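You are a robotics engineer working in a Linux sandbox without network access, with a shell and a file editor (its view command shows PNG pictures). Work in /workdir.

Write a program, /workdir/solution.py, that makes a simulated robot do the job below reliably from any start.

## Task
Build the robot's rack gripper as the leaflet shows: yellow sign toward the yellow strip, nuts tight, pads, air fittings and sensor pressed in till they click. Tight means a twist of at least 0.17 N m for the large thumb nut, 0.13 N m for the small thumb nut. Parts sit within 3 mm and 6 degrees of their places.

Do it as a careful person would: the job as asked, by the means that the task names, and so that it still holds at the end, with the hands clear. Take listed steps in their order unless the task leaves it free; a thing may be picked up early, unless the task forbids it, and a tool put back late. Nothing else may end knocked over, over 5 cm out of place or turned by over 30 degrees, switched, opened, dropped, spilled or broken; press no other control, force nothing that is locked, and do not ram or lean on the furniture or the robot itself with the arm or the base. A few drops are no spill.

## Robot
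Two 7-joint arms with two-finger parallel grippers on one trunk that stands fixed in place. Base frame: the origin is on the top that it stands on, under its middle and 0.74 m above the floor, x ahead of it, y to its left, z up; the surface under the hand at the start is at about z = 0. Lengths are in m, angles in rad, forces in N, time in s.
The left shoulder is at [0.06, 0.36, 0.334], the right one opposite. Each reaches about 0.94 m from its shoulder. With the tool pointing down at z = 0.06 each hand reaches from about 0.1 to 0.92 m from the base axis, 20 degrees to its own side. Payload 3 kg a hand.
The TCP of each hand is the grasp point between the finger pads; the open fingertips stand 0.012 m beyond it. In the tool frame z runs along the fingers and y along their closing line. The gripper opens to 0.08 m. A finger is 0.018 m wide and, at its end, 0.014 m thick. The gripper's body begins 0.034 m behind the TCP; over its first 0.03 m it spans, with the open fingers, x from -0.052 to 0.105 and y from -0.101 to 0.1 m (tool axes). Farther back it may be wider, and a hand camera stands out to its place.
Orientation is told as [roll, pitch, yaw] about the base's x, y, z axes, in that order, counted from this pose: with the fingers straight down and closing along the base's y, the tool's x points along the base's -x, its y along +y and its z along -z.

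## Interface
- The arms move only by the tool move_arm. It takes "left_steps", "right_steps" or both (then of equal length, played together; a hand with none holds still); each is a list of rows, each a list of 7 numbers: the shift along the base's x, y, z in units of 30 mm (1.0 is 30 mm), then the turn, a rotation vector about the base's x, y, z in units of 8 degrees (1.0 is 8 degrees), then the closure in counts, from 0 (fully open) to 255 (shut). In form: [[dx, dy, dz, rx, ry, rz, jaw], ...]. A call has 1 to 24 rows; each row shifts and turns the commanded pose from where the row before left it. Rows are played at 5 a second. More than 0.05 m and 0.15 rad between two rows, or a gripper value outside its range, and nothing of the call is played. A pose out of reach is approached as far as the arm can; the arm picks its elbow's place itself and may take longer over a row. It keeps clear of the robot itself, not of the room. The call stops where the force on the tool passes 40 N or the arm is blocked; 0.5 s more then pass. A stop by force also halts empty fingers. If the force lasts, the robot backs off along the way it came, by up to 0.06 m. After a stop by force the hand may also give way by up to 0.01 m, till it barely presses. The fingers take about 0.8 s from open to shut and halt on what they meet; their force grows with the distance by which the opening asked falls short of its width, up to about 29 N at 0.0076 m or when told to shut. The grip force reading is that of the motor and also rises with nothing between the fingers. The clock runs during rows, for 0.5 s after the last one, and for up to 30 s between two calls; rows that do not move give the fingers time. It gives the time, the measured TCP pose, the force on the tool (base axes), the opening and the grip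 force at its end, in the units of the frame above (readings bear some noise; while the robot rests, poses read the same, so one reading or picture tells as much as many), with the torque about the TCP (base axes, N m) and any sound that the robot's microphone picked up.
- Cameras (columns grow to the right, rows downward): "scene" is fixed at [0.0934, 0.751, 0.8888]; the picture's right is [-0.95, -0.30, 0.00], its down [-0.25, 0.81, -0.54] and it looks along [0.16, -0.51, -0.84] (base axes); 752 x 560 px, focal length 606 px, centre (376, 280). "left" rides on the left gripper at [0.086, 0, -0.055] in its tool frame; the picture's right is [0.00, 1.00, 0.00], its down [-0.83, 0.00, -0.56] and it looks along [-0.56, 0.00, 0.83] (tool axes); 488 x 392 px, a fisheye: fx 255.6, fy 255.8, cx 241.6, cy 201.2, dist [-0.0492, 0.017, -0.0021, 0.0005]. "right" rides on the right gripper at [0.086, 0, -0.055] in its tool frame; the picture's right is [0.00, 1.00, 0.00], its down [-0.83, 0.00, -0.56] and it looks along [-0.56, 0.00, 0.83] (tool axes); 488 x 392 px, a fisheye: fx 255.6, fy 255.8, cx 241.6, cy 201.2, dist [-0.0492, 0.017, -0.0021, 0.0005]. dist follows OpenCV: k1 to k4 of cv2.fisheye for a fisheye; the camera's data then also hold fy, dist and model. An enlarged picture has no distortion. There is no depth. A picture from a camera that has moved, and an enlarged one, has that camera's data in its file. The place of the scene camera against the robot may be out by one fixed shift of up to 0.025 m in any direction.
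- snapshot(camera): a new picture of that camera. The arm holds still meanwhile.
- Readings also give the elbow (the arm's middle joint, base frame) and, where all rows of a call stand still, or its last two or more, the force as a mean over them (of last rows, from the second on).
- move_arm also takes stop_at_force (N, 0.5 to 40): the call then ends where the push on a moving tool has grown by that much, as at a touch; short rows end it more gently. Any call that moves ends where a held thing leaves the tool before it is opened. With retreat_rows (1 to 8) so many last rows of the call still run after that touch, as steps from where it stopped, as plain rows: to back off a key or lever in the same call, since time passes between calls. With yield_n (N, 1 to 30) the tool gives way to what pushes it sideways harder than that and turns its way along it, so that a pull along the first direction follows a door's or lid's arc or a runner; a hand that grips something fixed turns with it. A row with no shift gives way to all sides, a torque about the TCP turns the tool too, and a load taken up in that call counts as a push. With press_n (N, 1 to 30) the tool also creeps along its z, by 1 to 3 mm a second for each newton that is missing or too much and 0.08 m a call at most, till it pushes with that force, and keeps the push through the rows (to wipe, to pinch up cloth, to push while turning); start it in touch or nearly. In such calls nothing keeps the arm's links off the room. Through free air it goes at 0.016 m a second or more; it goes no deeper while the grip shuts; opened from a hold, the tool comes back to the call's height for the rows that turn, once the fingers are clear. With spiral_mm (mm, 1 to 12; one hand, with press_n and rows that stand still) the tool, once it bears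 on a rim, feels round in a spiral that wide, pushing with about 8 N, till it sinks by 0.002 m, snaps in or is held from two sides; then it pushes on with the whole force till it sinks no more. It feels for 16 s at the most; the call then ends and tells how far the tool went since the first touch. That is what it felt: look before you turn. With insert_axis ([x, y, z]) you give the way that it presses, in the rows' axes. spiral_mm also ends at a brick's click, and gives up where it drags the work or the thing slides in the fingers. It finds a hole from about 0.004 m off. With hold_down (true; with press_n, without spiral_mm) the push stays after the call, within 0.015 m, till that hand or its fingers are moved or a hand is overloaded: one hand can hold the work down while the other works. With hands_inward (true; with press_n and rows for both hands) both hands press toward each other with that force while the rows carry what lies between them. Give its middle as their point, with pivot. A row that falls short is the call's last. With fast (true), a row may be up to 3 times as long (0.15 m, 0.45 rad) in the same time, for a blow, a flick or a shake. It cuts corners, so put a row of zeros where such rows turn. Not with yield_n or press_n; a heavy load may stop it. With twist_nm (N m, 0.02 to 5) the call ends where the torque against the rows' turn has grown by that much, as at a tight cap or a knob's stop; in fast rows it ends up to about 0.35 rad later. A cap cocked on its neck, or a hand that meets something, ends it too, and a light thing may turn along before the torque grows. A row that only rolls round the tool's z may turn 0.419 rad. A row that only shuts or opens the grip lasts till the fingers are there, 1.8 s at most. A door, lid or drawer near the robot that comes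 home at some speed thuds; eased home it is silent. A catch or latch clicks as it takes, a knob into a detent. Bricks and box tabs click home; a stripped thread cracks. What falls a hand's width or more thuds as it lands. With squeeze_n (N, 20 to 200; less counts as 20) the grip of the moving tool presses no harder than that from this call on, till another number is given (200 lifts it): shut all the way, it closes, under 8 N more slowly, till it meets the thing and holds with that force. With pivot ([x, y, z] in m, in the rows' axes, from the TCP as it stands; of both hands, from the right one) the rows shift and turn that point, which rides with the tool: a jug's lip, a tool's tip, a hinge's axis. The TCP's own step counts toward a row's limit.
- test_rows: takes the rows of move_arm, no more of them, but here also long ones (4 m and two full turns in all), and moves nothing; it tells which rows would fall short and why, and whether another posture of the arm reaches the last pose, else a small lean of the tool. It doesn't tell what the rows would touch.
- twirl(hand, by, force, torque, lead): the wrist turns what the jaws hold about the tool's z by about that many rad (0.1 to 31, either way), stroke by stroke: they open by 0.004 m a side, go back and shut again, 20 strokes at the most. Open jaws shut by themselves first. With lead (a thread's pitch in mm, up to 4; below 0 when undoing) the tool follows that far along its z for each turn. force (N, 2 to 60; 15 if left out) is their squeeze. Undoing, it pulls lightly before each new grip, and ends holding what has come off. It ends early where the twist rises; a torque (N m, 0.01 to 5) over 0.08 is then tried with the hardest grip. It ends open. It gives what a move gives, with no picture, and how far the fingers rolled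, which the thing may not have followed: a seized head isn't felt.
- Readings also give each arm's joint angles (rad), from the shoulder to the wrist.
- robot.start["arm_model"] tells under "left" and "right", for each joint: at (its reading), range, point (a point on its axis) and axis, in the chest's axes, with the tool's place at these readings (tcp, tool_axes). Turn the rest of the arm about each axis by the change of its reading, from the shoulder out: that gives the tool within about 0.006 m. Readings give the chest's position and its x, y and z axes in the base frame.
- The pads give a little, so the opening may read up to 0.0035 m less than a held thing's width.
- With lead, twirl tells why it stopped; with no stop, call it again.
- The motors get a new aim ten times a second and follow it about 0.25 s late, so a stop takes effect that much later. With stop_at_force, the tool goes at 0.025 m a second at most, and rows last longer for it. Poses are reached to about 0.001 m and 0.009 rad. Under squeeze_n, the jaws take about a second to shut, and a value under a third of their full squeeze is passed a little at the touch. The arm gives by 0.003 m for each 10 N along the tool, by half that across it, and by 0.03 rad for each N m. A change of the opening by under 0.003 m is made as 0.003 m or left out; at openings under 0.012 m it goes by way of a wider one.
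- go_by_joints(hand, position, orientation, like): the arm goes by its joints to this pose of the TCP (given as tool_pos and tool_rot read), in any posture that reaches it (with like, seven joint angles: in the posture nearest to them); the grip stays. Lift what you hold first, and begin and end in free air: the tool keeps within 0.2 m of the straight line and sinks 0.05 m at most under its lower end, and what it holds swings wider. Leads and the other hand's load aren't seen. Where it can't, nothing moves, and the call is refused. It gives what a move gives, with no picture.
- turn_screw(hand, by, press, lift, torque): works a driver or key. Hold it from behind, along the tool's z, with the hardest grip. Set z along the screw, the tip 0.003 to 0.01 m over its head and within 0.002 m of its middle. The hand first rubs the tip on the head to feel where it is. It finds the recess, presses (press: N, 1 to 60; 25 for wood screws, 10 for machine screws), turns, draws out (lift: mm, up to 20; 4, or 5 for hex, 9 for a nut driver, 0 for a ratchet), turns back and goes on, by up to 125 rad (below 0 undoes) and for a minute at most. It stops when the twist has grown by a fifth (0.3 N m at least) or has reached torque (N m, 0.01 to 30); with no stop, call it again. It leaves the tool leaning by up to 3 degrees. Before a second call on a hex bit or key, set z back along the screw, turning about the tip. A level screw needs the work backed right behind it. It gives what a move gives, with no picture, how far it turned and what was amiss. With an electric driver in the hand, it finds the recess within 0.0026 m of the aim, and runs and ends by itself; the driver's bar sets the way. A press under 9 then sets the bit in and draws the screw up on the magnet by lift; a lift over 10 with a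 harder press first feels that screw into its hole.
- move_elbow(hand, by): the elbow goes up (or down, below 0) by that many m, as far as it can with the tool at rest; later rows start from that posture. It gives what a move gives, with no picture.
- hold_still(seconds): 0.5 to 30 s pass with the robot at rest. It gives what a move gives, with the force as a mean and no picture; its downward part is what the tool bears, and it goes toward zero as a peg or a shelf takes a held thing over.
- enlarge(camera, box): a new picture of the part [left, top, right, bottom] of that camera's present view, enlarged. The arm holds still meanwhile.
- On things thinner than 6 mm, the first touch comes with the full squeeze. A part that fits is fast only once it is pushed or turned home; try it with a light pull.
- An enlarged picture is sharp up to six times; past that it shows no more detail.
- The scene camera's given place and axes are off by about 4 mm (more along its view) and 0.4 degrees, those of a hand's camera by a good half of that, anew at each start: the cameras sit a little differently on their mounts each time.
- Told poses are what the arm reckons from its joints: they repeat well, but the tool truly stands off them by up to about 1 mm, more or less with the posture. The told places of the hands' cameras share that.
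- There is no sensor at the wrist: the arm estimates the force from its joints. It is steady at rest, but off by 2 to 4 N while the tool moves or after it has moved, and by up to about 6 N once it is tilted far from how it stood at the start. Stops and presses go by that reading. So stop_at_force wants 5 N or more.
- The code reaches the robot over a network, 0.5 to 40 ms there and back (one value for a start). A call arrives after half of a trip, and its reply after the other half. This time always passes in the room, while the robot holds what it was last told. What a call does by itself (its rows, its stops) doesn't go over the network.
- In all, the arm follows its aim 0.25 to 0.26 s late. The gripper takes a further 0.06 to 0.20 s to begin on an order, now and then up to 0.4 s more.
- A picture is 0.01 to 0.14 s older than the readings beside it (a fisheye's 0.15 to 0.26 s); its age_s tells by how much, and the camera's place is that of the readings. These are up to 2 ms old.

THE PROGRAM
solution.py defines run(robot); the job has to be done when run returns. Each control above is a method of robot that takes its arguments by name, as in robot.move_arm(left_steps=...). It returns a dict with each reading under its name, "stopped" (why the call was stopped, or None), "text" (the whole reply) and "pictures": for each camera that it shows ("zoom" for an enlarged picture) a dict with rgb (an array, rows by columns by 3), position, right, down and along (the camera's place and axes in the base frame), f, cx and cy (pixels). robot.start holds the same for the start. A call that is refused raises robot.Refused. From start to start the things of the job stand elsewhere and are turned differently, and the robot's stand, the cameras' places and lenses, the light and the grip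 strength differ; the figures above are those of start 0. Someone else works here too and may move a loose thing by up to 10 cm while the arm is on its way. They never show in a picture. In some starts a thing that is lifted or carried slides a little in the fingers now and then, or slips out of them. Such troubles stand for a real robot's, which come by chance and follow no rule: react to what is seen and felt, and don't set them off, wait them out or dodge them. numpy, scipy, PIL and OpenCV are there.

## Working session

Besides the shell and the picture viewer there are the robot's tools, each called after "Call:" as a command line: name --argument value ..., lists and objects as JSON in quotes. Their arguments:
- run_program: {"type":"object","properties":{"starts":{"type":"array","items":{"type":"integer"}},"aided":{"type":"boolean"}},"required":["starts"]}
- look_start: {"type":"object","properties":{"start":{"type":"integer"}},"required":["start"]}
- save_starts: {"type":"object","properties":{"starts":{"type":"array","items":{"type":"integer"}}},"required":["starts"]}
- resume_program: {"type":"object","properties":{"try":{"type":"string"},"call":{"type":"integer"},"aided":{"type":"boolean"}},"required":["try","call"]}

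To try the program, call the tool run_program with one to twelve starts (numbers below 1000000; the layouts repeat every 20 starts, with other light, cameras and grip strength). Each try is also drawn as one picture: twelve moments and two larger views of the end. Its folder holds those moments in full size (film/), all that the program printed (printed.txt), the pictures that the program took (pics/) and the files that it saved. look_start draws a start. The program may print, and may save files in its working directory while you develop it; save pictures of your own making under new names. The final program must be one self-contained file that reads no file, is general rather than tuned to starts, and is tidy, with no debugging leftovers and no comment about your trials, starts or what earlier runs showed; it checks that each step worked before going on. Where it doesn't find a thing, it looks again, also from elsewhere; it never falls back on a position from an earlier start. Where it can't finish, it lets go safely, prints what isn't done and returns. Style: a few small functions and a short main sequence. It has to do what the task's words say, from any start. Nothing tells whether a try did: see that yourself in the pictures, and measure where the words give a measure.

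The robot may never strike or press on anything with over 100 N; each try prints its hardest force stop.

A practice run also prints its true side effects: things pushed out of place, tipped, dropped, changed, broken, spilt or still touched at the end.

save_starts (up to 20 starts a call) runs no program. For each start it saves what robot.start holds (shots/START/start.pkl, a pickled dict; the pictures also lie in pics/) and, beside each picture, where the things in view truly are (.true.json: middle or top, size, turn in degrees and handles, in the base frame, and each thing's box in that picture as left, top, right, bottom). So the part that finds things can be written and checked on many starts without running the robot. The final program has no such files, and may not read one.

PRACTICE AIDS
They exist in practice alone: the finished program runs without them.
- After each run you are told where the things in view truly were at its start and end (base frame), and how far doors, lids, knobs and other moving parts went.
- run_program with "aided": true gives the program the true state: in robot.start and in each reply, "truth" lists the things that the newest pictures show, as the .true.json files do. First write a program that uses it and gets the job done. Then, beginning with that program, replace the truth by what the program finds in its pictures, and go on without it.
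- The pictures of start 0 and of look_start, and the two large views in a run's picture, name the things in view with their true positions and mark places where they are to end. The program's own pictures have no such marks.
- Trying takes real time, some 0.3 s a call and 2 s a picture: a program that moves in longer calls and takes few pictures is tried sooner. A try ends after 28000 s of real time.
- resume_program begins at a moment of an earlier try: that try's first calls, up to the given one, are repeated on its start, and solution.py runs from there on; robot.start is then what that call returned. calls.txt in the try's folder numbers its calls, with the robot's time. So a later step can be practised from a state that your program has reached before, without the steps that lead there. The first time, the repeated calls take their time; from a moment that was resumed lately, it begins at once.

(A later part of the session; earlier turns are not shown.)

```bash
cd /workdir && cat src/l_job.py src/k_skills.py
```

```text
# ---------------------------------------------------------------- fitting the parts

PECKS = np.vstack([0 * X, circle(1.5, 0, sides=6)[[3, 0, 2, 5, 4, 1]] * MM, 0 * X])
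NUT_SINKS = np.arange(-2, 8, 1.5) * MM
THREAD, STROKE_STEP = 6 * 2 * np.pi, 5 * DEG


def slide_on(arm, goal):
    """Lowers the held part into or over its seat as far as it goes by itself. If it is stopped short, tries it again
    at places close by, and at last feels for the way."""
    start = arm.tool
    for aside in PECKS @ turn(Z * heading(start[:, 0])).T:
        arm.settle(shifted(start, aside), tolerance=0.5 * MM, tries=2)
        if lower(arm, shifted(goal, aside)) < 2.2 * MM:
            return True
    arm.stay(3, press_n=8, spiral_mm=4, insert_axis=[0, 0, -1])
    aside = (arm.tool - goal)[:3, 3] * (1, 1, 0)
    return norm(aside) < 4 * MM and lower(arm, shifted(goal, aside)) < 2.2 * MM


def press_home(arm, home):
    """Pushes straight down, harder and harder, till there is a click; without one, tries the part by a light pull."""
    for force in (28, 35):
        if arm.clicks == 0:
            arm.move(shifted(arm.tool, -16 * MM * Z), step=MM, stop_at_force=force - max(0.0, arm.read("force")[2]))
    if arm.clicks == 0:
        arm.move(shifted(arm.tool, 12 * MM * Z), step=MM, stop_at_force=10 + max(0.0, arm.read("force")[2]))
    return arm.clicks > 0 or (arm.tool - home)[2, 3] < 2 * MM and arm.read("force")[2] < -3


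def put_on(bench, arm, base, place):
    """Sets the held part on its seat, and presses it in if it is a push fit."""
    kind, arm.clicks = arm.held.kind, 0
    rise, proud = WAYS[kind.shape]
    for _ in range(3):
        home = line_up(bench, arm, base, place, rise)
        if slide_on(arm, shifted(home, Z * proud)) and (kind.shape not in PUSH_FITS or press_home(arm, home)) or arm.clicks:
            return let_go(bench, arm)
        arm.move(shifted(arm.tool, Z * (home[2, 3] + rise + 6 * MM - arm.tool[2, 3])), step=6 * MM)
    arm.shun(home)
    raise Trouble(f"the {kind.name} doesn't go onto its seat")


def stroke_arc(bench, nut, top, width):
    """The arm, and its poses over the widest clockwise stroke round a nut for which there is room."""
    relief, options = bench.relief(nut), []
    for arm, height in product(bench.arms, (1, 2.5, 4)):
        yaws = arm.middle_yaw(nut.middle) + np.arange(28, -29, -1) * STROKE_STEP
        poses = [pose((*nut.at[:2, 3], top + height * MM), lean(yaw)) for yaw in yaws]
        costs = np.array([arm.strain(at) if relief.admits(at, width + 5 * MM) else np.inf for at in poses])
        costs += height / 20 + 0.2 * (arm is not bench.busy)
        options += [(costs[first:last].max() + 12 / (last - first), arm, poses[first:last])
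                    for last in range(len(yaws) + 1) for first in range(max(0, last - 31), last - 4)]
    return min(options, key=lambda option: option[0])


def stroke(arm, nut, poses, width):
    """Grips a nut at the start of an arc and turns it to the end; gives the twist that the fingers then let go of."""
    start, end = (heading(at[:, 0]) for at in (poses[0], poses[-1]))
    arm.play(arm.roll(wrap(start - heading(arm.tool[:, 0]))))
    shut_on(arm, nut, width)
    arm.play(arm.roll(wrap(end - start)))
    twist = arm.read("wrist_torque")[2]
    arm.grip(width + 5 * MM)
    return twist - arm.read("wrist_torque")[2]


def reach_for_nut(bench, nut, top, width):
    """Sets an open hand round a nut; gives the arm and the poses of its stroke."""
    for _ in range(8):
        cost, arm, poses = stroke_arc(bench, nut, top, width)
        if cost < np.inf and bench.reaches(arm, poses[0], poses[-1]):
            arm.grip(width + 5 * MM)
            bench.travel(arm, hover(bench, arm, poses[0], 20 * MM), then=poses[::3])
            check_place(bench, arm, nut, (MM, MM, 4 * MM, 0.03, 0.03, 0.01), 2 * MM, NUT_SINKS)
            come_down(arm, shifted(poses[0], (nut.at - poses[0])[:3, 3] * (1, 1, 0)), nut)
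            return arm, poses
    raise Trouble(f"there is no room to turn the {nut.kind.name}")


def tighten(bench, nut, base, place):
    """Turns a nut down till several strokes have ended with ample twist and it is at its seat. The fingers slip round
    a tight nut, with a twist that depends on where they stop among its corners: so the last strokes differ in length."""
    width, height = np.ptp(nut.shape.corners, axis=0)[1:]
    arm, poses = reach_for_nut(bench, nut, (base.at @ place)[2, 3] + height, width)
    strokes, firm = round(THREAD / (STROKE_STEP * (len(poses) - 1))), 0
    for _ in range(strokes):
        stroke(arm, nut, poses, width)
    for cut in np.resize(np.arange(min(9, len(poses) - 2)), 2 * strokes):
        firm += stroke(arm, nut, poses[:len(poses) - cut], width) > TIGHT[nut.shape] + 0.03
        if firm == 4:
            break
    lift(bench, arm)
    check_work(bench, arm.picture(bench.plate.middle, 0.24), 6 * MM)
    nut.at = shifted(base.at @ place, Z * WAYS[nut.shape][1])
    check_place(bench, arm, nut, (MM, MM, 4 * MM, 0.003, 0.003, 0.01), 2 * MM, NUT_SINKS)
    if firm < 4 or (nut.at - base.at @ place)[2, 3] > 2.5 * MM:
        raise Trouble(f"the {nut.kind.name} isn't tight")


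def fetch(bench, kind, seat):
    """Gets a part of this kind into a hand, by a grip that can bring it to the seat."""
    for regrips in range(6):
        move = next_move(bench, kind, seat, regrips < 3)
        take(bench, move)
        if not move.rough:
            check_hold(bench, move.arm)
        if norm((move.goal - seat)[:3, 3]) < MM:
            return move
        set_down(bench, move)
    raise Trouble(f"the {kind.name} can't be brought into a handy stance")


def is_seated(part, seat):
    """Whether a part lies on its seat; a nut may still stand high on its stud."""
    proud = np.clip((part.at - seat)[2, 3], 0, WAYS[part.shape][1] + MM) * (part.shape in NUTS)
    return apart(part.kind, part.at, shifted(seat, Z * proud)) < 2.5 * MM


def mount(bench, kind, base, place):
    """Takes a part to its place on a base; gives the part once a click or a picture shows that it is there."""
    move = fetch(bench, kind, base.at @ place)
    arm, part = move.arm, move.thing
    put_on(bench, arm, base, place @ kind.twins[norm((base.at @ place @ kind.twins - move.goal)[:, :3, 0]).argmin()])
    part.at = shifted(base.at @ place, Z * WAYS[kind.shape][1] * (kind.shape in NUTS))
    if kind.shape not in PUSH_FITS:
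        check_place(bench, arm, part, (MM, MM, 3 * MM if kind.small else 0.5 * MM, 0.01, 0.01, 0.03))
        if not is_seated(part, base.at @ place):
            raise Missing(part)
    return part


def free_hands(bench):
    """Lays down what the hands hold and lifts them clear; gives the things that were in them."""
    things = [arm.held for arm in bench.arms if arm.held]
    for arm in bench.arms:
        if arm.held and arm.gap > 2 * MM:
            put_back(bench, arm)
        arm.release()
        lift(bench, arm, 0)
        arm.grip(OPEN / 2)
    return things


def recover(bench, trouble):
    """Frees the hands, and finds again whatever has gone astray."""
    strays = free_hands(bench) + ([trouble.thing] if isinstance(trouble, Missing) else [])
    for thing in strays:
        if thing is not bench.plate:
            bench.forget([thing])
            inspect(bench, thing.middle, thing.kind)
    if bench.plate in strays or bench.lacks() or isinstance(trouble, Blocked):
        survey(bench, np.append(np.random.default_rng().uniform(-0.03, 0.03, 2), 0))


def persist(bench, step, *arguments):
    """Does a step, and after each mishap sets things right and tries it again."""
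    mishap = None
    for _ in range(12):
        try:
            if mishap:
                recover(bench, mishap)
            return step(bench, *arguments)
        except Trouble as trouble:
            print(f"Mishap: {trouble}.")
            mishap = trouble
    raise mishap


def fasten(bench, kind, base, place):
    """Makes a part of this kind a part of the work."""
    seated = [part for part in bench.loose(kind) if kind.shape not in PUSH_FITS and is_seated(part, base.at @ place)]
    part = seated[0] if seated else mount(bench, kind, base, place)
    if kind.shape in NUTS:
        tighten(bench, part, base, place)
    seat = base.at @ place
    part.at = seat if len(kind.twins) == ROUND else levelled(part.at, seat[2, 3])
    bench.add_to_work(part)
    return part


def build(bench):
    """The leaflet's steps. A part's place on its base is given in mm."""
    def install(name, base, x, y, z, yaw=0.0):
        return persist(bench, fasten, KINDS[name], base, flat(x * MM, y * MM, z * MM, yaw))

    for name, colour in (("red air fitting", "red"), ("green air fitting", "green"), ("rack sensor", "orange")):
        install(name, bench.plate, *SOCKETS[colour], 25.5)
    install("adapter plate", bench.plate, 0, 0, 24.3)
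    body = install("gripper body", bench.plate, 0, 0, 32.3)
    for side in SIDES:
        install("large thumb nut", bench.plate, 58 * side, 0, 38.3)
    fingers = [install("gripper finger", body, 0, 35 * side, 40, (1 - side) * 90 * DEG) for side in SIDES]
    for side in SIDES:
        install("small thumb nut", body, 0, 20 * side, 48)
    for finger in fingers:
        install("finger pad", finger, 0, 20, 30)


def withdraw(bench):
    free_hands(bench)
    for arm in bench.arms:
        bench.park(arm)


def run(robot):
    bench = Bench(robot)
    try:
        persist(bench, survey)
        build(bench)
        print("The rack gripper is built.")
    except Trouble as trouble:
        left = [kind.name for kind in KINDS.values() if kind.clamps and len(bench.fitted(kind)) < kind.count]
        print(f"The rack gripper isn't finished, as {trouble}. Still to be fitted: {', '.join(left)}.")
    try:
        withdraw(bench)
    except Trouble as trouble:
        print(f"The hands aren't parked, as {trouble}.")


# ---------------------------------------------------------------- taking a part and putting it somewhere

SLIPS = [np.zeros(6)] + [side * np.array(slip) for side in SIDES
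                         for slip in ((3 * MM, 0, 0, 0, 0, 0), (0, 0, 3 * MM, 0, 0, 0), (0, 0, 0, 0, 0.25, 0))]


def span_for(thing):
    return min(0.2, max(0.07, 3 * thing.shape.radius))


def hover(bench, arm, tool, least=30 * MM, over=0.0):
    """The pose straight over another at which the hand and its load are well clear of everything and of a height."""
    points = carry(tool, arm.outline())
    return shifted(tool, Z * max(least, 10 * MM - min(bench.relief().room(points, 7), points[:, 2].min() - over)))


def lift(bench, arm, least=30 * MM):
    arm.move(hover(bench, arm, arm.tool, least), step=12 * MM)


def measure(bench, view, thing, reach, doubt, start=None):
    """Where a view shows a thing to be, and how well it bears that out."""
    view = view.behind([other for other in bench.things if other is not thing and other.kind.name in KINDS
                        and not (other.fitted and thing is bench.work)])
    at = fit(thing.shape, thing.at, [view], reach, doubt, start=start)
    return at, share_borne_out(thing.shape, at, view)


def check_place(bench, arm, thing, doubt, reach=3 * MM, sinks=(0,)):
    """Looks whether a thing is where it should be, or lower by one of these depths, and notes its exact pose."""
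    view = arm.picture(thing.middle, span_for(thing))
    fits = [measure(bench, view, thing, reach, doubt, shifted(thing.at, -Z * sink)) for sink in sinks]
    at, share = max(fits, key=lambda fit: fit[1])
    if share < 0.42:
        raise Missing(thing)
    thing.at = at
    return view


def check_way_round(view, thing):
    """Looks whether a thing doesn't rather lie the other way round; if so, notes that."""
    poses = thing.at @ thing.kind.doubles
    scores = [evidence(thing.shape, at, view) @ (-0.45, 1) for at in poses]
    if scores[-1] > scores[0] + 9 * MM:
        thing.at = poses[-1]
        raise Trouble(f"the {thing.kind.name} lies the other way round")


def check_hold(bench, arm, view=None):
    """Notes how the held part sits between the fingers; since it was first seen there it may have slid or swung."""
    thing, first = arm.held, arm.first_hold is None
    view = view or arm.picture(carry(arm.tool @ arm.hold, thing.shape.middle), span_for(thing))
    axes = np.kron(np.eye(2), view.tool[:3, :3])
    latest, thing.at = view.tool @ arm.hold, view.tool @ (arm.hold if first else arm.first_hold)
    spread = axes @ np.diag([MM if first else 0.4 * MM, 0.5 * MM, 0.8 * MM, 0.03, 0.1, 0.03]) ** 2 @ axes.T
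    spread[2, 2] += (0 if first else 1.5 * MM) ** 2
    fits = [measure(bench, view, thing, 2 * MM, np.linalg.inv(spread), nudged(latest, axes @ slip, view.tool[:3, 3]))
            for slip in SLIPS]
    thing.at, share = fits[np.argmax([share + 0.05 * (number == 0) for number, (_, share) in enumerate(fits)])]
    if share < 0.45:
        raise Trouble(f"the {thing.kind.name} doesn't sit in the hand as it should")
    arm.hold = inverse(view.tool) @ thing.at
    arm.first_hold = arm.hold if first else arm.first_hold


def check_work(bench, view, reach):
    """Notes where the work now stands, as the arm that took this view reckons places."""
    at, share = measure(bench, view, bench.work, reach, (reach / 2, reach / 2, reach / 4, 0.001, 0.001, 3 * reach))
    if share < 0.4:
        raise Missing(bench.plate)
    bench.place_work(at)


def lower(arm, goal, step=1.5 * MM):
    """Goes gently down to a pose or till something bears the load; gives the height that is left."""
    for _ in range(2):
        if (arm.tool - goal)[2, 3] > 1.2 * MM:
            arm.move(shifted(goal, -2 * MM * Z), step=step, stop_at_force=9)
    return (arm.tool - goal)[2, 3]


def come_down(arm, tool, thing):
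    """Lowers the open hand round a thing."""
    for step in (4 * MM, 2 * MM):
        stopped = arm.move(tool, step=step, stop_at_force=12)["stopped"]
        if (arm.tool - tool)[2, 3] < (2 if stopped else 4) * MM:
            return arm.settle(tool, tolerance=0.7 * MM, tries=2)
    arm.shun(tool)
    raise Missing(thing, "can't be reached as it lies")


def shut_on(arm, thing, width, slack=2 * MM):
    opening = arm.gap
    arm.grip(0)
    if not max(width - slack - 2 * MM, 2 * MM) < arm.gap < width + slack:
        arm.grip(opening)
        raise Missing(thing)


def take(bench, move):
    arm, thing = move.arm, move.thing
    bench.use(arm)
    arm.grip(move.opening)
    bench.travel(arm, hover(bench, arm, thing.at @ move.grip, over=thing.top), SAFE_HEIGHT, [thing.at @ move.grip])
    rise, reach = (0.7 * MM, 3 * MM) if thing.kind.small else (2 * MM, 6 * MM)
    check_way_round(check_place(bench, arm, thing, (2 * MM, 2 * MM, rise, 0.03, 0.03, 0.05), reach), thing)
    come_down(arm, thing.at @ move.grip, thing)
    shut_on(arm, thing, move.width, move.width / 2 if move.rough else 2 * MM)
    seen = inverse(arm.tool) @ thing.at
    arm.held, arm.origin = thing, arm.tool
    arm.hold, arm.first_hold = shifted(seen, -Y * (seen @ move.grip)[1, 3]), None
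    arm.move(shifted(arm.tool, 5 * MM * Z))
    if arm.read("force")[2] < -12:
        arm.move(arm.origin)
        let_go(bench, arm)
        raise Missing(thing, "is stuck")
    lift(bench, arm, 25 * MM)


def let_go(bench, arm):
    """Opens the hand as far as there is room, and lifts it off."""
    opening = tightness(bench.relief(), arm.tool, arm.gap + MM)[1]
    arm.release()
    arm.grip(opening or max(arm.gap + 7 * MM, 13 * MM))
    lift(bench, arm)


def set_down(bench, move):
    """Lays the held part down. After a rough grip it may hang anyhow: then it is carried higher, and sought afterwards."""
    arm, tool, doubt = move.arm, move.goal @ inverse(move.arm.hold), move.rough * move.thing.shape.radius / 2
    bench.travel(arm, hover(bench, arm, tool, 25 * MM + doubt), move.rough * 0.18, [tool])
    if not move.rough:
        check_hold(bench, arm)
    tool = move.goal @ inverse(arm.hold)
    arm.move(shifted(tool, (8 * MM + doubt) * Z), step=12 * MM)
    lower(arm, tool)
    let_go(bench, arm)
    move.thing.at = toppled(move.thing.kind, move.goal)
    if move.rough:
        inspect(bench, move.thing.middle, move.thing.kind)


def put_back(bench, arm):
    """Lays what the hand holds where it was taken from."""
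    lift(bench, arm)
    bench.travel(arm, hover(bench, arm, arm.origin), then=[arm.origin])
    arm.move(shifted(arm.origin, 10 * MM * Z), step=4 * MM, stop_at_force=12)
    lower(arm, arm.origin)
    let_go(bench, arm)


def line_up(bench, arm, base, place, rise):
    """Brings the held part just over its place on the base, by eye; gives the tool pose at which it is home."""
    def home():
        return base.at @ place @ inverse(arm.hold)

    thing = arm.held
    above = hover(bench, arm, shifted(home(), Z * rise), 15 * MM, bench.work.top)
    bench.travel(arm, above, then=[home()])
    check_work(bench, arm.picture(bench.plate.middle, 0.24), 6 * MM)
    for clearance in (8 * MM, 2 * MM, 2 * MM):
        before = home()
        if arm.move(shifted(before, Z * (rise + clearance)), step=4 * MM, stop_at_force=15)["stopped"]:
            raise Blocked(f"something is in the way of the {thing.kind.name}")
        view = arm.picture(carry(base.at @ place, Z * (rise + thing.shape.middle[2] / 2)), span_for(thing) + 0.02)
        check_hold(bench, arm, view)
        check_work(bench, view, 2 * MM)
        if base is not bench.plate:
            base.at = levelled(measure(bench, view, base, MM, (0.5 * MM,) * 3 + (0.001, 0.001, 0.01))[0], base.at[2, 3])
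        if not bench.relief().admits(shifted(home(), MM * Z), arm.gap, 0):
            raise Trouble(f"there is no room for the hand as the {thing.kind.name} now sits in it")
        if clearance < 3 * MM and norm(carry(before, arm.hold[:3, 3]) - carry(home(), arm.hold[:3, 3])) < 0.7 * MM:
            break
    arm.settle(shifted(home(), Z * (rise + MM)), arm.hold[:3, 3])
    return home()
```

```bash
cd /workdir && sed -n 284,420p runs/031_start18/trace.txt | cut -c1-210
```

```text
#### fasten gripper body rss 559 wall 866
== next_move cpu 3.7 gripper body right cost 2.13 w44/60 pick [225.1 381.7  40.7] y141 t[  0 -30] place [309.2 155.2  60.5] y-176 t[  0 -30]
293 592s fetch>take>grip>stay r 1  [288.  151.7  65. ] y94 t[ 0 -5] F [-1.4  1.2  0.4] Tz 0.03 gap 59.5   
295 596s take>travel>follow>move r 13  [225.2 382.6  96.3] y141 t[  0 -30] F [-0.6 -0.9  0.8] Tz 0.09 gap 59.5 q[ 0.8  1.   0.6  1.4  0.   0.7 -1.3]  
296 w>check_place>_picture>picture PIC
   check_place v68 gripper body d [-0.2 -0.3 -1.2] [-0.1  0.1 -0.2] z 10.8 0.89 true[0.1 0.5 0.7] tilt0
   way [359, 323]
297 600s fetch>take>come_down>move r 18 {'stop_at_force': 12} [225.2 381.   39.6] y140 t[  0 -30] F [-1.4  1.3 -0.6] Tz 0.06 gap 59.5   
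298 602s take>shut_on>grip>stay r 1  [225.4 380.9  38.6] y140 t[  0 -30] F [-1.5  0.6  0.1] Tz 0.03 gap 43.8   
299 604s mount>fetch>take>move r 4  [225.6 380.5  44.6] y140 t[  0 -30] F [-2.4  1.  -4.5] Tz -0.09 gap 43.8   
300 610s fetch>take>lift>move r 24  [225.5 380.1 327.3] y140 t[  0 -30] F [-2.  -0.5 -3.9] Tz -0.13 gap 43.8   
301 613s fetch>take>lift>move r 14  [225.5 380.5 456.5] y140 t[  0 -30] F [-1.5  1.4 -4.1] Tz 0.04 gap 43.8   
302 w>check_hold>_picture>picture PIC
   check_hold v69 gripper body d [ 0.2 -1.1 -3.2] [-6.1 -8.9  0. ] z 426.0 0.29 0.29 0.32 0.23 0.19 0.15 0.41 true[-1.1  2.  -8. ] tilt22
#### recover Trouble("the gripper body doesn't sit in the hand as it should") rss 702 wall 906
303 616s recover>free_hands>lift>move l 4  [249.3 679.3 419.9] y45 t[0 0] F [-0.7 -0.8  2.6] Tz -0.24 gap 80.0   
304 617s recover>free_hands>grip>stay l 1  [249.3 679.3 419.8] y45 t[0 0] F [-0.7 -0.9  2.6] Tz -0.24 gap 40.0   
305 618s free_hands>put_back>lift>move r 6  [225.4 380.8 486.6] y140 t[  0 -30] F [-1.9  1.7 -4.7] Tz -0.03 gap 43.8   
307 620s put_back>travel>follow>move r 4  [225.3 380.4 458.3] y140 t[  0 -30] F [-2.2  0.3 -3.7] Tz -0.02 gap 43.8 q[ 0.8  0.7  0.8  1.  -0.1  1.3 -1.1]  
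308 625s recover>free_hands>put_back>move r 24 {'stop_at_force': 12} [225.7 380.7 362.7] y140 t[  0 -30] F [-4.5 -0.9 -4.7] Tz -0.17 gap 43.8   
309 630s recover>free_hands>put_back>move r 24 {'stop_at_force': 12} [225.3 380.8 266.1] y140 t[  0 -30] F [-2.4  1.6 -0.6] Tz 0.05 gap 43.8   
310 636s recover>free_hands>put_back>move r 24 {'stop_at_force': 12} [227.1 380.9 170.5] y140 t[  0 -30] F [ 0.5  2.7 -2.4] Tz 0.04 gap 43.8   
311 641s recover>free_hands>put_back>move r 24 {'stop_at_force': 12} [227.1 381.7  76.3] y139 t[  0 -30] F [1.  4.4 0.8] Tz -0.16 gap 43.8   
312 644s recover>free_hands>put_back>move r 10 {'stop_at_force': 12} [226.9 381.3  49.6] y140 t[  0 -31] F [0.3 1.  5.8] Tz 0.08 gap 43.8   
313 646s free_hands>put_back>lower>move r 12 {'stop_at_force': 9} [226.4 381.3  41.4] y140 t[  0 -30] F [-0.7  0.7 -3.4] Tz 0.11 gap 43.8   STOP the force on the tool changed by as much as was asked; the comman
314 648s free_hands>put_back>lower>move r 7 {'stop_at_force': 9} [226.6 381.1  41.4] y140 t[  0 -30] F [-0.5  0.1 -3.3] Tz 0.03 gap 43.8   STOP the force on the tool changed by as much as was asked; the command
315 648s put_back>let_go>grip>stay r 1  [226.7 381.2  41.5] y140 t[  0 -30] F [-1.2  0.8 -1.2] Tz 0.04 gap 61.0   
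316 650s put_back>let_go>lift>move r 6  [226.4 381.3  71.3] y140 t[  0 -30] F [-2.9  2.  -1.2] Tz 0.06 gap 61.0   
317 651s recover>free_hands>lift>move r 4  [226.6 381.1  72.4] y140 t[  0 -30] F [-3.3  1.7 -1.5] Tz -0.01 gap 61.0   
318 652s recover>free_hands>grip>stay r 1  [226.6 381.1  72.4] y140 t[  0 -30] F [-3.4  1.6 -1.5] Tz -0.02 gap 39.8   
319 inspect>look_round>route>can_follow TEST 9 right hand would fall short: row 5, 6, 7, 8 (row 5: the arm is stretched; short by 0.003 m and 0.401 rad; another posture of the arm reaches the last pose)
320 inspect>look_round>route>can_follow TEST 9 right hand would fall short: row 2, 3, 4, 5, 8, 9 (row 2: the arm is stretched; short by 0.001 m and 0.07 rad; another posture of the arm reaches the last pose)
321 inspect>look_round>route>can_follow TEST 9 right hand would fall short: row 4, 5, 6, 7, 8, 9 (row 4: the arm is stretched; short by 0.012 m and 0.349 rad; another posture of the arm reaches the last pose)
322 inspect>look_round>route>can_follow TEST 9 right hand would fall short: row 8, 9 (row 8: joint 2, 7 at its end (1 is at the shoulder); short by 0.013 m and 0.384 rad; another posture of the arm reaches the 
324 659s inspect>look_round>follow>move r 24  [239.9 299.7 430. ] y-124 t[ 0 32] F [0.6 0.3 0.4] Tz 0.01 gap 39.8   
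325 663s inspect>look_round>follow>move r 17  [242.9 258.8 194. ] y-76 t[ 0 63] F [-0.5  0.7  1.9] Tz 0.07 gap 39.8   
326 inspect>look_round>_picture>picture PIC
== recognise cpu 15.7 gripper body [207.6 396.4  41. ] tilt0 true[0.4 0.6 0. ] tilt0
#### fasten gripper body rss 702 wall 997
327 next_move>reaches>reaches>can_follow TEST 7 right hand would fall short: row 2, 3, 4, 5, 6, 7 (row 2: the arm would meet the other arm; short by 0.009 m and 0.209 rad; another posture of the arm reaches the
328 next_move>reaches>reaches>can_follow TEST 9 right hand would fall short: row 1, 2, 3, 4, 5, 6, 7, 8 (row 1: joint 2, 7 at its end (1 is at the shoulder); short by 0.003 m and 0.07 rad; another posture of th
329 next_move>reaches>reaches>can_follow TEST 13 right hand would fall short: row 1, 2, 3, 4, 5, 6, 7, 8, 9, 10, 11, 12, 13 (row 1: joint 6, 7 at its end (1 is at the shoulder); short by 0.006 m and 0.314 rad; 
330 next_move>reaches>reaches>can_follow TEST 3 right hand would fall short: row 2, 3 (row 2: joint 2, 7 at its end (1 is at the shoulder); short by 0.034 m and 0.244 rad; another posture of the arm reaches the
331 park>travel>route>can_follow TEST 13 right hand would fall short: row 4 (row 4: joint 7 at its end (1 is at the shoulder); short by 0.094 m and 0.401 rad; another posture of the arm reaches the last pose)
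332 park>travel>route>can_follow TEST 11 right hand would fall short: row 3, 4, 5, 6, 7, 8, 9, 10, 11 (row 3: joint 2, 7 at its end (1 is at the shoulder); short by 0.022 m and 0.017 rad; another posture of the
333 690s park>travel>unwind>move r 7  [242.5 259.1 360. ] y-76 t[ 0 63] F [-1.   1.5  1.9] Tz 0.02 gap 39.8 q[-0.2  0.8  1.4  2.2 -1.  -0.1 -3.2]  
334 695s use>park>travel>unwind r go_by_joints {'position': [0.4204551703279167, -0.09067421047710822, 0.41389999999999993], 'orientation': [0, 0, 0.6421845071274948], 'like': [0.6421845071274948, -0.32393, 0.0
336 700s park>travel>follow>move r 24  [ 249.  -679.6  420.4] y-45 t[0 0] F [0.3 0.6 0.1] Tz 0.0 gap 39.8 q[-0.3 -0.7 -0.6  2.4 -0.4  1.4  0.1]  
== next_move cpu 9.6 gripper body left cost 3.20 w44/60 pick [236.7 372.   38.3] y140 t[  0 -35] place [ 547.1 -161.    26.9] y-30 t[  0 -35]
339 702s fetch>take>grip>stay l 1  [249.2 679.4 419.7] y45 t[0 0] F [-0.5 -0.4  1.6] Tz -0.29 gap 60.0   
341 707s take>travel>follow>move l 24  [289.1 472.2 235. ] y-114 t[  0 -21] F [ 0.7 -1.5  2.9] Tz -0.26 gap 60.0 q[ 0.4 -1.  -1.   2.9 -0.6  1.3 -2. ]  
342 712s take>travel>follow>move l 20  [236.4 372.1 100. ] y140 t[  0 -35] F [-0.1  0.   3.7] Tz -0.25 gap 60.0 q[ 1.2 -0.5 -1.2  3.  -0.9  1.1 -3. ]  
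343 w>check_place>_picture>picture PIC
   check_place v71 gripper body d [-0.3  0.3 -0.7] [-0.1 -0.   0.2] z 10.7 0.88 true[0.7 0.2 0.8] tilt0
   way [314, 288]
344 716s fetch>take>come_down>move l 19 {'stop_at_force': 12} [236.2 371.7  37.4] y140 t[  0 -35] F [-1.5 -0.6  3.3] Tz -0.23 gap 60.0   
345 718s take>come_down>settle>move l 4  [236.2 372.7  37.5] y140 t[  0 -35] F [-1.3 -0.2  3.5] Tz -0.22 gap 60.0   
346 719s take>shut_on>grip>stay l 1  [236.3 372.6  37.4] y140 t[  0 -35] F [-1.1  0.1  3.7] Tz -0.27 gap 43.8   
347 720s mount>fetch>take>move l 4  [236.2 372.6  42. ] y140 t[  0 -35] F [-0.2 -0.5 -1.1] Tz -0.34 gap 43.8   
348 726s fetch>take>lift>move l 24  [236.5 372.3 327.9] y140 t[  0 -34] F [ 3.3 -1.  -3.7] Tz -0.32 gap 43.8  the left upper arm leant on something, up to 7 N 
349 729s fetch>take>lift>move l 14  [236.5 372.5 458.4] y140 t[  0 -35] F [ 0.2  1.7 -2.9] Tz -0.3 gap 43.8  the left upper arm leant on something, up to 7 N 
350 w>check_hold>_picture>picture PIC
   check_hold v72 gripper body d [ 0.1 -0.1 -0. ] [2.  2.2 0.2] z 431.7 0.1 0.1 0.08 0.11 0.14 0.17 0.07 true[ 14.4 -12.5 -43.1] tilt64
#### recover Trouble("the gripper body doesn't sit in the hand as it should") rss 702 wall 1081
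351 732s free_hands>put_back>lift>move l 6  [236.2 372.8 489.1] y140 t[  0 -35] F [-0.8  1.4 -1.5] Tz -0.28 gap 43.8   
353 733s put_back>travel>follow>move l 4  [236.5 372.  456.2] y140 t[  0 -35] F [ 0.2  0.4 -1.7] Tz -0.23 gap 43.8 q[ 1.  -1.  -0.4  2.4 -0.4  2.2 -3.1]  
354 738s recover>free_hands>put_back>move l 24 {'stop_at_force': 12} [236.7 372.7 360.2] y140 t[  0 -35] F [-0.1 -0.5 -1.8] Tz -0.21 gap 43.8   
355 744s recover>free_hands>put_back>move l 24 {'stop_at_force': 12} [237.2 372.4 264.2] y140 t[  0 -35] F [ 1.8 -0.6 -0.8] Tz -0.1 gap 43.8   
356 749s recover>free_hands>put_back>move l 24 {'stop_at_force': 12} [236.3 371.7 168.5] y140 t[  0 -35] F [-1.2  0.  -2.2] Tz -0.34 gap 43.8   
357 753s recover>free_hands>put_back>move l 24 {'stop_at_force': 12} [236.5 372.5 109.2] y140 t[  0 -35] F [ 0.9  0.7 -2.4] Tz -0.21 gap 43.8   STOP the force on the tool changed by as much as was asked; the co
358 754s free_hands>put_back>lower>move l 24 {'stop_at_force': 9} [236.4 372.3 109.2] y140 t[  0 -35] F [ 0.2  1.4 -1.9] Tz -0.18 gap 43.8   STOP the force on the tool changed by as much as was asked; the comma
359 755s free_hands>put_back>lower>move l 24 {'stop_at_force': 9} [236.6 372.3 109.2] y140 t[  0 -35] F [ 1.4  1.3 -2.7] Tz -0.23 gap 43.8   STOP the force on the tool changed by as much as was asked; the comma
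360 756s put_back>let_go>grip>stay l 1  [236.6 372.3 109.1] y140 t[  0 -35] F [1.4 1.  0.9] Tz -0.15 gap 61.0   
361 758s put_back>let_go>lift>move l 6  [236.3 372.2 140.8] y140 t[  0 -35] F [-0.8  1.1  3. ] Tz -0.23 gap 61.0   
362 759s recover>free_hands>lift>move l 4  [236.2 372.2 141.7] y140 t[  0 -35] F [-1.   0.6  2.5] Tz -0.24 gap 61.0   
363 760s recover>free_hands>grip>stay l 1  [236.2 372.2 141.7] y140 t[  0 -35] F [-1.1  0.6  2.7] Tz -0.25 gap 39.8   
364 761s recover>free_hands>lift>move r 4  [ 248.9 -679.6  420.4] y-45 t[0 0] F [-2.  -0.6 -1.2] Tz 0.0 gap 39.8   
365 762s recover>free_hands>grip>stay r 1  [ 248.9 -679.6  420.4] y-45 t[0 0] F [-2.  -0.5 -1.1] Tz -0.01 gap 39.8   
366 765s look_round>use>unwind>move l 8  [236.8 372.  360.5] y140 t[  0 -35] F [1.7 0.1 2.5] Tz -0.17 gap 39.8   
367 770s inspect>look_round>use>unwind l go_by_joints {'position': [0.5098327309040239, 0.37530711944910755, 0.4139], 'orientation': [0, 0, 0.034467089407373044], 'like': [-0.034467089407373044, 0.3564, 0.09599
369 773s inspect>look_round>follow>move l 15  [252.7 264.5 194.3] y-71 t[ 0 63] F [0.6 1.1 1.9] Tz -0.17 gap 39.8   
370 inspect>look_round>_picture>picture PIC
372 776s inspect>look_round>follow>move l 15  [345.6 417.8 194.1] y9 t[ 0 63] F [-4.1  0.   2.7] Tz -0.18 gap 39.8   
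373 inspect>look_round>_picture>picture PIC
375 780s inspect>look_round>follow>move l 15  [210.3 535.8 193.7] y89 t[ 0 63] F [-1.2 -1.6  0.2] Tz -0.22 gap 39.8   
376 inspect>look_round>_picture>picture PIC
== recognise cpu 11.2 
378 795s park>travel>follow>move l 18  [249.3 680.  420.4] y45 t[0 0] F [ 2.4 -0.2  2.5] Tz -0.18 gap 39.8 q[-0.6 -0.6 -0.3  2.4 -0.2  1.3 -0.1]  
380 800s overview>travel>follow>move r 19  [ 433.1 -224.3  327.2] y-0 t[ 0 34] F [-5.   0.6  0.1] Tz 0.0 gap 39.8 q[ 0.3 -0.1 -0.1  2.1  0.1  1.7  0.2]  
381 survey>overview>_picture>picture PIC
383 803s overview>travel>follow>move r 14  [434. 126. 327.] y0 t[ 0 34] F [-3.7  1.7 -0.7] Tz 0.15 gap 39.8 q[0.7 0.5 0.1 1.4 0.4 1.7 0.8]  
384 survey>overview>_picture>picture PIC
386 805s overview>travel>follow>move r 7  [385.8 125.6 409.5] y0 t[ 0 12] F [-3.1  0.2  0.7] Tz -0.21 gap 39.8 q[0.8 0.1 0.1 1.7 0.1 1.4 0.9]  
387 survey>overview>_picture>picture PIC
389 810s park>travel>follow>move r 24  [ 331.9 -647.1  418.9] y-40 t[0 1] F [-1.1  0.3 -1.2] Tz -0.12 gap 39.8 q[-0.  -0.7 -0.6  2.3 -0.4  1.4  0.2]  
390 812s park>travel>follow>move r 5  [ 249.2 -679.6  420. ] y-45 t[0 0] F [-0.1  1.4  1.1] Tz -0.05 gap 39.8 q[-0.2 -0.8 -0.7  2.4 -0.5  1.4  0.2]  
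392 815s overview>travel>follow>move l 13  [433.9 475.7 327.1] y0 t[ 0 34] F [-0.5  0.2  3. ] Tz -0.33 gap 39.8 q[-0.2 -0.1 -0.   2.2 -0.1  1.7 -0.2]  
393 survey>overview>_picture>picture PIC
== survey cpu 43.7 lacks []
#### fasten gripper body rss 702 wall 1242
395 848s park>travel>follow>move l 12  [249.8 680.6 419.6] y45 t[0 0] F [ 2.1 -1.2  2.1] Tz -0.28 gap 39.8 q[-0.6 -0.6 -0.4  2.4 -0.2  1.3 -0.1]  
== next_move cpu 4.8 gripper body right cost 1.96 w44/60 pick [277.3 338.5  43.6] y139 t[  0 -15] place [309.1 155.7  64.6] y-176 t[  0 -15]
398 849s fetch>take>grip>stay r 1  [ 249.5 -679.5  419.9] y-45 t[0 0] F [-2.   0.3  0.4] Tz -0.03 gap 59.8   
400 855s take>travel>follow>move r 24  [500.3  12.8 196.7] y88 t[  0 -11] F [-2.6 -1.6  0.4] Tz -0.24 gap 59.8 q[ 1.2  0.2 -0.5  2.2  0.4  0.7 -1.2]  
401 860s take>travel>follow>move r 15  [277.7 337.2  95.2] y139 t[  0 -15] F [-1.   0.3 -0.6] Tz -0.01 gap 59.8 q[ 1.   0.8  0.3  1.5 -0.   0.7 -1.2]  
402 w>check_place>_picture>picture PIC
   check_place v80 gripper body d [ 0.3 -0.5 -0.5] [ 0.   0.1 -0.2] z 10.9 0.88 true[-0.4  0.7  0.6] tilt0
   way [352, 314]
403 864s fetch>take>come_down>move r 17 {'stop_at_force': 12} [277.4 338.8  44. ] y139 t[  0 -15] F [-1.9 -0.2  1. ] Tz -0.06 gap 59.8   
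404 866s take>come_down>settle>move r 4  [277.9 338.1  43.1] y138 t[  0 -15] F [-1.  -0.8  2.1] Tz 0.0 gap 59.8   
405 867s take>shut_on>grip>stay r 1  [277.9 338.   43. ] y138 t[  0 -15] F [-1.1 -2.6  2.4] Tz -0.04 gap 43.8   
406 869s mount>fetch>take>move r 4  [277.7 337.8  46.8] y138 t[  0 -15] F [-1.1 -0.7 -2.7] Tz 0.03 gap 43.8   
407 870s fetch>take>lift>move r 6  [277.6 337.8  72.8] y138 t[  0 -15] F [-1.8  1.3 -4.8] Tz 0.01 gap 43.8   
408 w>check_hold>_picture>picture PIC
   check_hold v81 gripper body d [ 0.2 -0.2 -0. ] [-0.4 -0.2 -0.1] z 40.6 0.77 0.77 0.74 0.24 0.56 0.27 0.25 true[-0.6  0.9 -0.1] tilt0
410 874s line_up>travel>follow>move r 9  [309.2 155.9 122.3] y-176 t[  0 -16] F [-2.3  2.5 -2.4] Tz 0.09 gap 43.8 q[ 0.5  0.5  0.6  2.  -0.1  0.8 -2.1]  
411 put_on>line_up>_picture>picture PIC
   check_work v82 work d [-0.2 -0.2 -0.8] [ 0.  0. -0.] z -0.7 0.82 true[0.3 0.2 1.2] tilt0
412 877s mount>put_on>line_up>move r 11 {'stop_at_force': 15} [309.4 156.1  91.1] y-176 t[  0 -15] F [-2.2  1.6 -2.2] Tz -0.08 gap 43.8   
413 put_on>line_up>_picture>picture PIC
   check_hold v83 gripper body d [ 0.2 -0.5 -0.3] [-0.   0.1  0.1] z 59.2 0.82 0.82 0.31 0.33 0.74 0.29 0.3 true[-0.2 -0.1  0.3] tilt0
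   check_work v83 work d [0.2 0.2 0.3] [ 0.  0. -0.] z -0.4 0.74 true[ 0.1 -0.1  0.9] tilt0
414 881s mount>put_on>line_up>move r 5 {'stop_at_force': 15} [309.  155.8  85.4] y-176 t[  0 -15] F [-1.9  2.3 -2.9] Tz 0.01 gap 43.8   
415 put_on>line_up>_picture>picture PIC
   check_hold v84 gripper body d [ 0.1 -0.1 -0.6] [-0.1  0.1  0. ] z 53.3 0.83 0.83 0.3 0.33 0.82 0.27 0.29 true[-0.8 -0.4  0.2] tilt0
   check_work v84 work d [ 0.   0.2 -0.1] [ 0.  0. -0.] z -0.5 0.74 true[ 0.  -0.3  1. ] tilt0
416 885s put_on>line_up>settle>move r 4  [309.8 155.7  84.2] y-176 t[  0 -15] F [-2.6  2.3 -2.7] Tz 0.09 gap 43.8   
417 886s put_on>line_up>settle>move r 4  [308.9 155.7  84.3] y-176 t[  0 -16] F [-2.7  1.7 -3.6] Tz 0.06 gap 43.8   
418 888s put_on>line_up>settle>move r 4  [309.3 155.5  84.6] y-176 t[  0 -15] F [-1.7  0.8 -3.8] Tz -0.06 gap 43.8   
419 889s put_on>line_up>settle>move r 4  [309.2 156.7  84.1] y-176 t[  0 -16] F [-2.7  0.8 -3.8] Tz 0.0 gap 43.8   
420 894s put_on>slide_on>lower>move r 19 {'stop_at_force': 9} [309.4 155.   64.1] y-176 t[  0 -16] F [-0.1  1.3 -1.8] Tz -0.07 gap 43.8   STOP the force on the tool changed by as much as was asked; the commande
421 895s put_on>let_go>grip>stay r 1  [309.4 155.1  64.2] y-176 t[  0 -16] F [-0.2  0.4  1. ] Tz -0.08 gap 60.8   
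422 896s put_on>let_go>lift>move r 6  [308.8 155.   94.1] y-176 t[  0 -16] F [-3.1  1.2  0.7] Tz -0.07 gap 60.8   
423 w>check_place>_picture>picture PIC
   check_place v85 gripper body d [-0.2 -1.   0.3] [-0.1  0.  -0.3] z 32.1 0.81 true[ 0.3 -0.5  0.4] tilt0
#### fasten large thumb nut rss 702 wall 1343
== next_move cpu 0.6 large thumb nut right cost 0.01 w24/40 pick [151.6  26.8  15.1] y33 t[0 0] place [284.7 212.3  53.3] y124 t[0 0]
```

```bash
cd /workdir && cat dev/tv.sh dev/trace.py | head -150; ls runs/031_start18 | head -20
```

```text
#!/bin/sh
# tv.sh run from-regex to-regex [width]
sed -n "/$2/,/$3/p" /workdir/runs/$1/trace.txt | grep -v -E "PIC$|TEST" | sed -E "s/ +/ /g; s/\[ /[/g; s/ \]/]/g; s/w>//; s/'//g; s/stop_at_force/saf/; s/the force on the tool changed by as much.*/touch/; s/^([0-9]+ [0-9]+s) [a-z_>]*>([a-z_]+>[a-z_]+) /\1 \2 /" | cut -c1-${4:-170}

import sys, pickle, json, resource, time, os
T0 = time.time()
np.set_printoptions(precision=1, suppress=True, linewidth=220)
TRACE = open("trace.txt", "w", buffering=1)
def tr(*a): print(*a, file=TRACE)
def fmt(T):
    y, t = yaw_and_tilt(T); return f"{T[:3,3]*1000} y{y/DEG:.0f} t{(t[:2]/DEG).round().astype(int)}"
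def show(at): return f"{at[:3,3]*1000} rpy {Rotation.from_matrix(at[:3,:3]).as_euler('xyz',degrees=True)}"
def _stack():
    f, names = sys._getframe(2), []
    while f and f.f_code.co_name != "run":
        if f.f_code.co_name not in ("play", "call", "<genexpr>", "<listcomp>", "<lambda>", "_call", "_test"): names.append(f.f_code.co_name)
        f = f.f_back
    return ">".join(names[:4][::-1])
NCALL = [0]
def _wrap():
    call = Arm.call
    def _call(self, control, **kw):
        NCALL[0] += 1
        try: r = call(self, control, **kw)
        except Trouble as e: tr(NCALL[0], _stack(), control, "REFUSED", e, kw); raise
        opt = {k: v for k, v in kw.items() if not k.endswith("_steps") and k not in ("hand", "camera", "box")}
        n = len(kw.get(self.hand + "_steps", []))
        extra = [l for l in r["text"].split("\n") if not l.startswith(("left_", "right_", "time_s", "chest", "left joints", "right joints", "stops so", "truth", "stopped"))]
        if control == "test_rows":
            if "every row is" not in r["text"]: tr(NCALL[0], _stack(), "TEST", n, r["text"][:230].replace("\n", " "))
            return r
        if control == "enlarge": tr(NCALL[0], _stack(), "PIC"); return r
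        tr(NCALL[0], f"{r['time_s']:.0f}s", _stack(), self.hand[0], n or control, opt or "", fmt(self.tool), "F", np.array(self.read("force")), "Tz", self.read("wrist_torque")[2],
           f"gap {self.gap*1000:.1f}", f"q{self.joints}" if "travel" in _stack() else "", " ".join(extra)[:200], ("STOP " + r["stopped"].split(": ", 1)[-1][:70]) if r["stopped"] else "")
        return r
    Arm.call = _call
_wrap()

def _wrap2():
    import time
    g = globals(); pics = [0]; truth = {}
    def true_of(thing, at=None):
        m = carry(thing.at if at is None else at, thing.shape.middle)
        if thing.kind.name == "work": m = carry(thing.at, PLATE.middle)
        c = [t for t in LAST.get("truth", []) if t["name"] == thing.kind.name.replace("work", "tool plate")]
        if not c: return ""
        t = min(c, key=lambda t: norm(m - t["centre"])); return f"true{(np.array(t['centre']) - m) * 1000} tilt{t.get('tilt')}"
    picture = Arm.picture
    def _picture(self, *a):
        v = picture(self, *a); pics[0] += 1; v.number = pics[0]; LAST["truth"] = self.readings.get("truth", []); return v
    Arm.picture = _picture
    measure_ = g["measure"]; drawn = {}
    def _measure(bench, view, thing, reach, doubt, start=None):
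        at, share = measure_(bench, view, thing, reach, doubt, start)
        LAST.setdefault("shares", []).append(round(share, 2)); LAST["view"] = view
        return at, share
    g["measure"] = _measure
    def sketch(bench, view, things):
        im = drawn.setdefault(view.number, np.clip(view.image[:, :, ::-1] * 1.25, 0, 255).astype(np.uint8).copy())
        for t in things:
            for p in view.project(visible_edges(t.shape, t.at, view.behind([o for o in bench.things if o is not t and not (o.fitted and t is bench.work)]))[0])[0]:
                cv2.circle(im, tuple(np.round(p * 16).astype(int)), 10, (255, 0, 255), -1, cv2.LINE_AA, 4)
        cv2.imwrite(f"v{view.number:03d}.jpg", im)
        for k in list(drawn)[:-3]: del drawn[k]
    def checker(name, which):
        f = g[name]
        def w(*a, **k):
            thing = which(*a); LAST["shares"] = []
            before = thing.at if name != "check_hold" else a[1].tool @ a[1].hold
            try: return f(*a, **k)
            finally:
                if LAST["shares"]:
                    v = LAST["view"]
                    tr(f"   {name} v{v.number} {thing.kind.name} d", (thing.middle - carry(before, thing.shape.middle)) * 1000, turn_between(before, thing.at) / DEG, "z", round(thing.at[2, 3] * 1000, 1), *LAST["shares"], true_of(thing))
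                    sketch(a[0], v, [thing])
        g[name] = w
    checker("check_place", lambda b, a, t, *r: t); checker("check_hold", lambda b, a, *v: a.held); checker("check_work", lambda b, v, r: b.work)
    def logged(name, say):
        f = g[name]
        def w(*a, **k):
            t0 = time.process_time(); r = f(*a, **k); tr(f"== {name} cpu {time.process_time() - t0:.1f}", say(r, *a)); return r
        g[name] = w
    logged("next_move", lambda m, b, *a: f"{m.thing.kind.name} {m.arm.hand} cost {m.cost:.2f} w{m.width*1000:.0f}/{m.opening*1000:.0f} pick {fmt(m.thing.at @ m.grip)} place {fmt(m.goal @ m.grip)}")
    way_ = g["check_way_round"]
    def _way(view, thing):
        tr("   way", [round(1000 * float(evidence(thing.shape, at, view) @ (-0.45, 1))) for at in thing.at @ thing.kind.doubles]); way_(view, thing)
    g["check_way_round"] = _way
    logged("stroke", lambda r, *a: f"twist {r:.2f}")
    logged("recognise", lambda r, *a: " | ".join(f"{t.kind.name} {t.middle*1000} tilt{np.arccos(t.at[2,2])/DEG:.0f} {true_of(t)}" for t in r))
    logged("stroke_arc", lambda r, *a: f"{r[0]:.1f} {r[1].hand} {fmt(r[2][0])} .. {fmt(r[2][-1])}")
    logged("survey", lambda r, b, *a: f"lacks {[k.name for k in b.lacks()]}")
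    for name in ("fasten", "recover"):
        def outer(name=name, f=g[name]):
            def w(bench, *a):
                tr(f"#### {name}", a[0].name if name == "fasten" else repr(a[0]), f"rss {resource.getrusage(0).ru_maxrss >> 10} wall {time.time() - T0:.0f}")
                if True:
                    STATES.append(dict(call=NCALL[0], step=name, things=[(t.kind.name, t.at, t.fitted, t.shape.recipe if t.kind.name == "cloth" else None) for t in bench.things], mounts=[x.mount for x in bench.arms], busy=bench.busy and bench.busy.hand))
                    pickle.dump(STATES, open("states.pkl", "wb"))
                LAST["tries"] = LAST.get("tries", 0) + (name == "recover")
                if LAST["tries"] > 8 or name == "recover" and time.time() - T0 > 4200: raise RuntimeError("dev cap")
                r = f(bench, *a)
                if name == "fasten": LAST["tries"] = 0
                return r
            g[name] = w
        outer()
LAST, STATES = {}, []
_wrap2()
calls.txt
film
film.png
pics
printed.txt
solution.py
states.pkl
trace.txt
v041.jpg
v042.jpg
v043.jpg
v044.jpg
v045.jpg
v046.jpg
v047.jpg
v048.jpg
v049.jpg
v050.jpg
v051.jpg
v052.jpg
```

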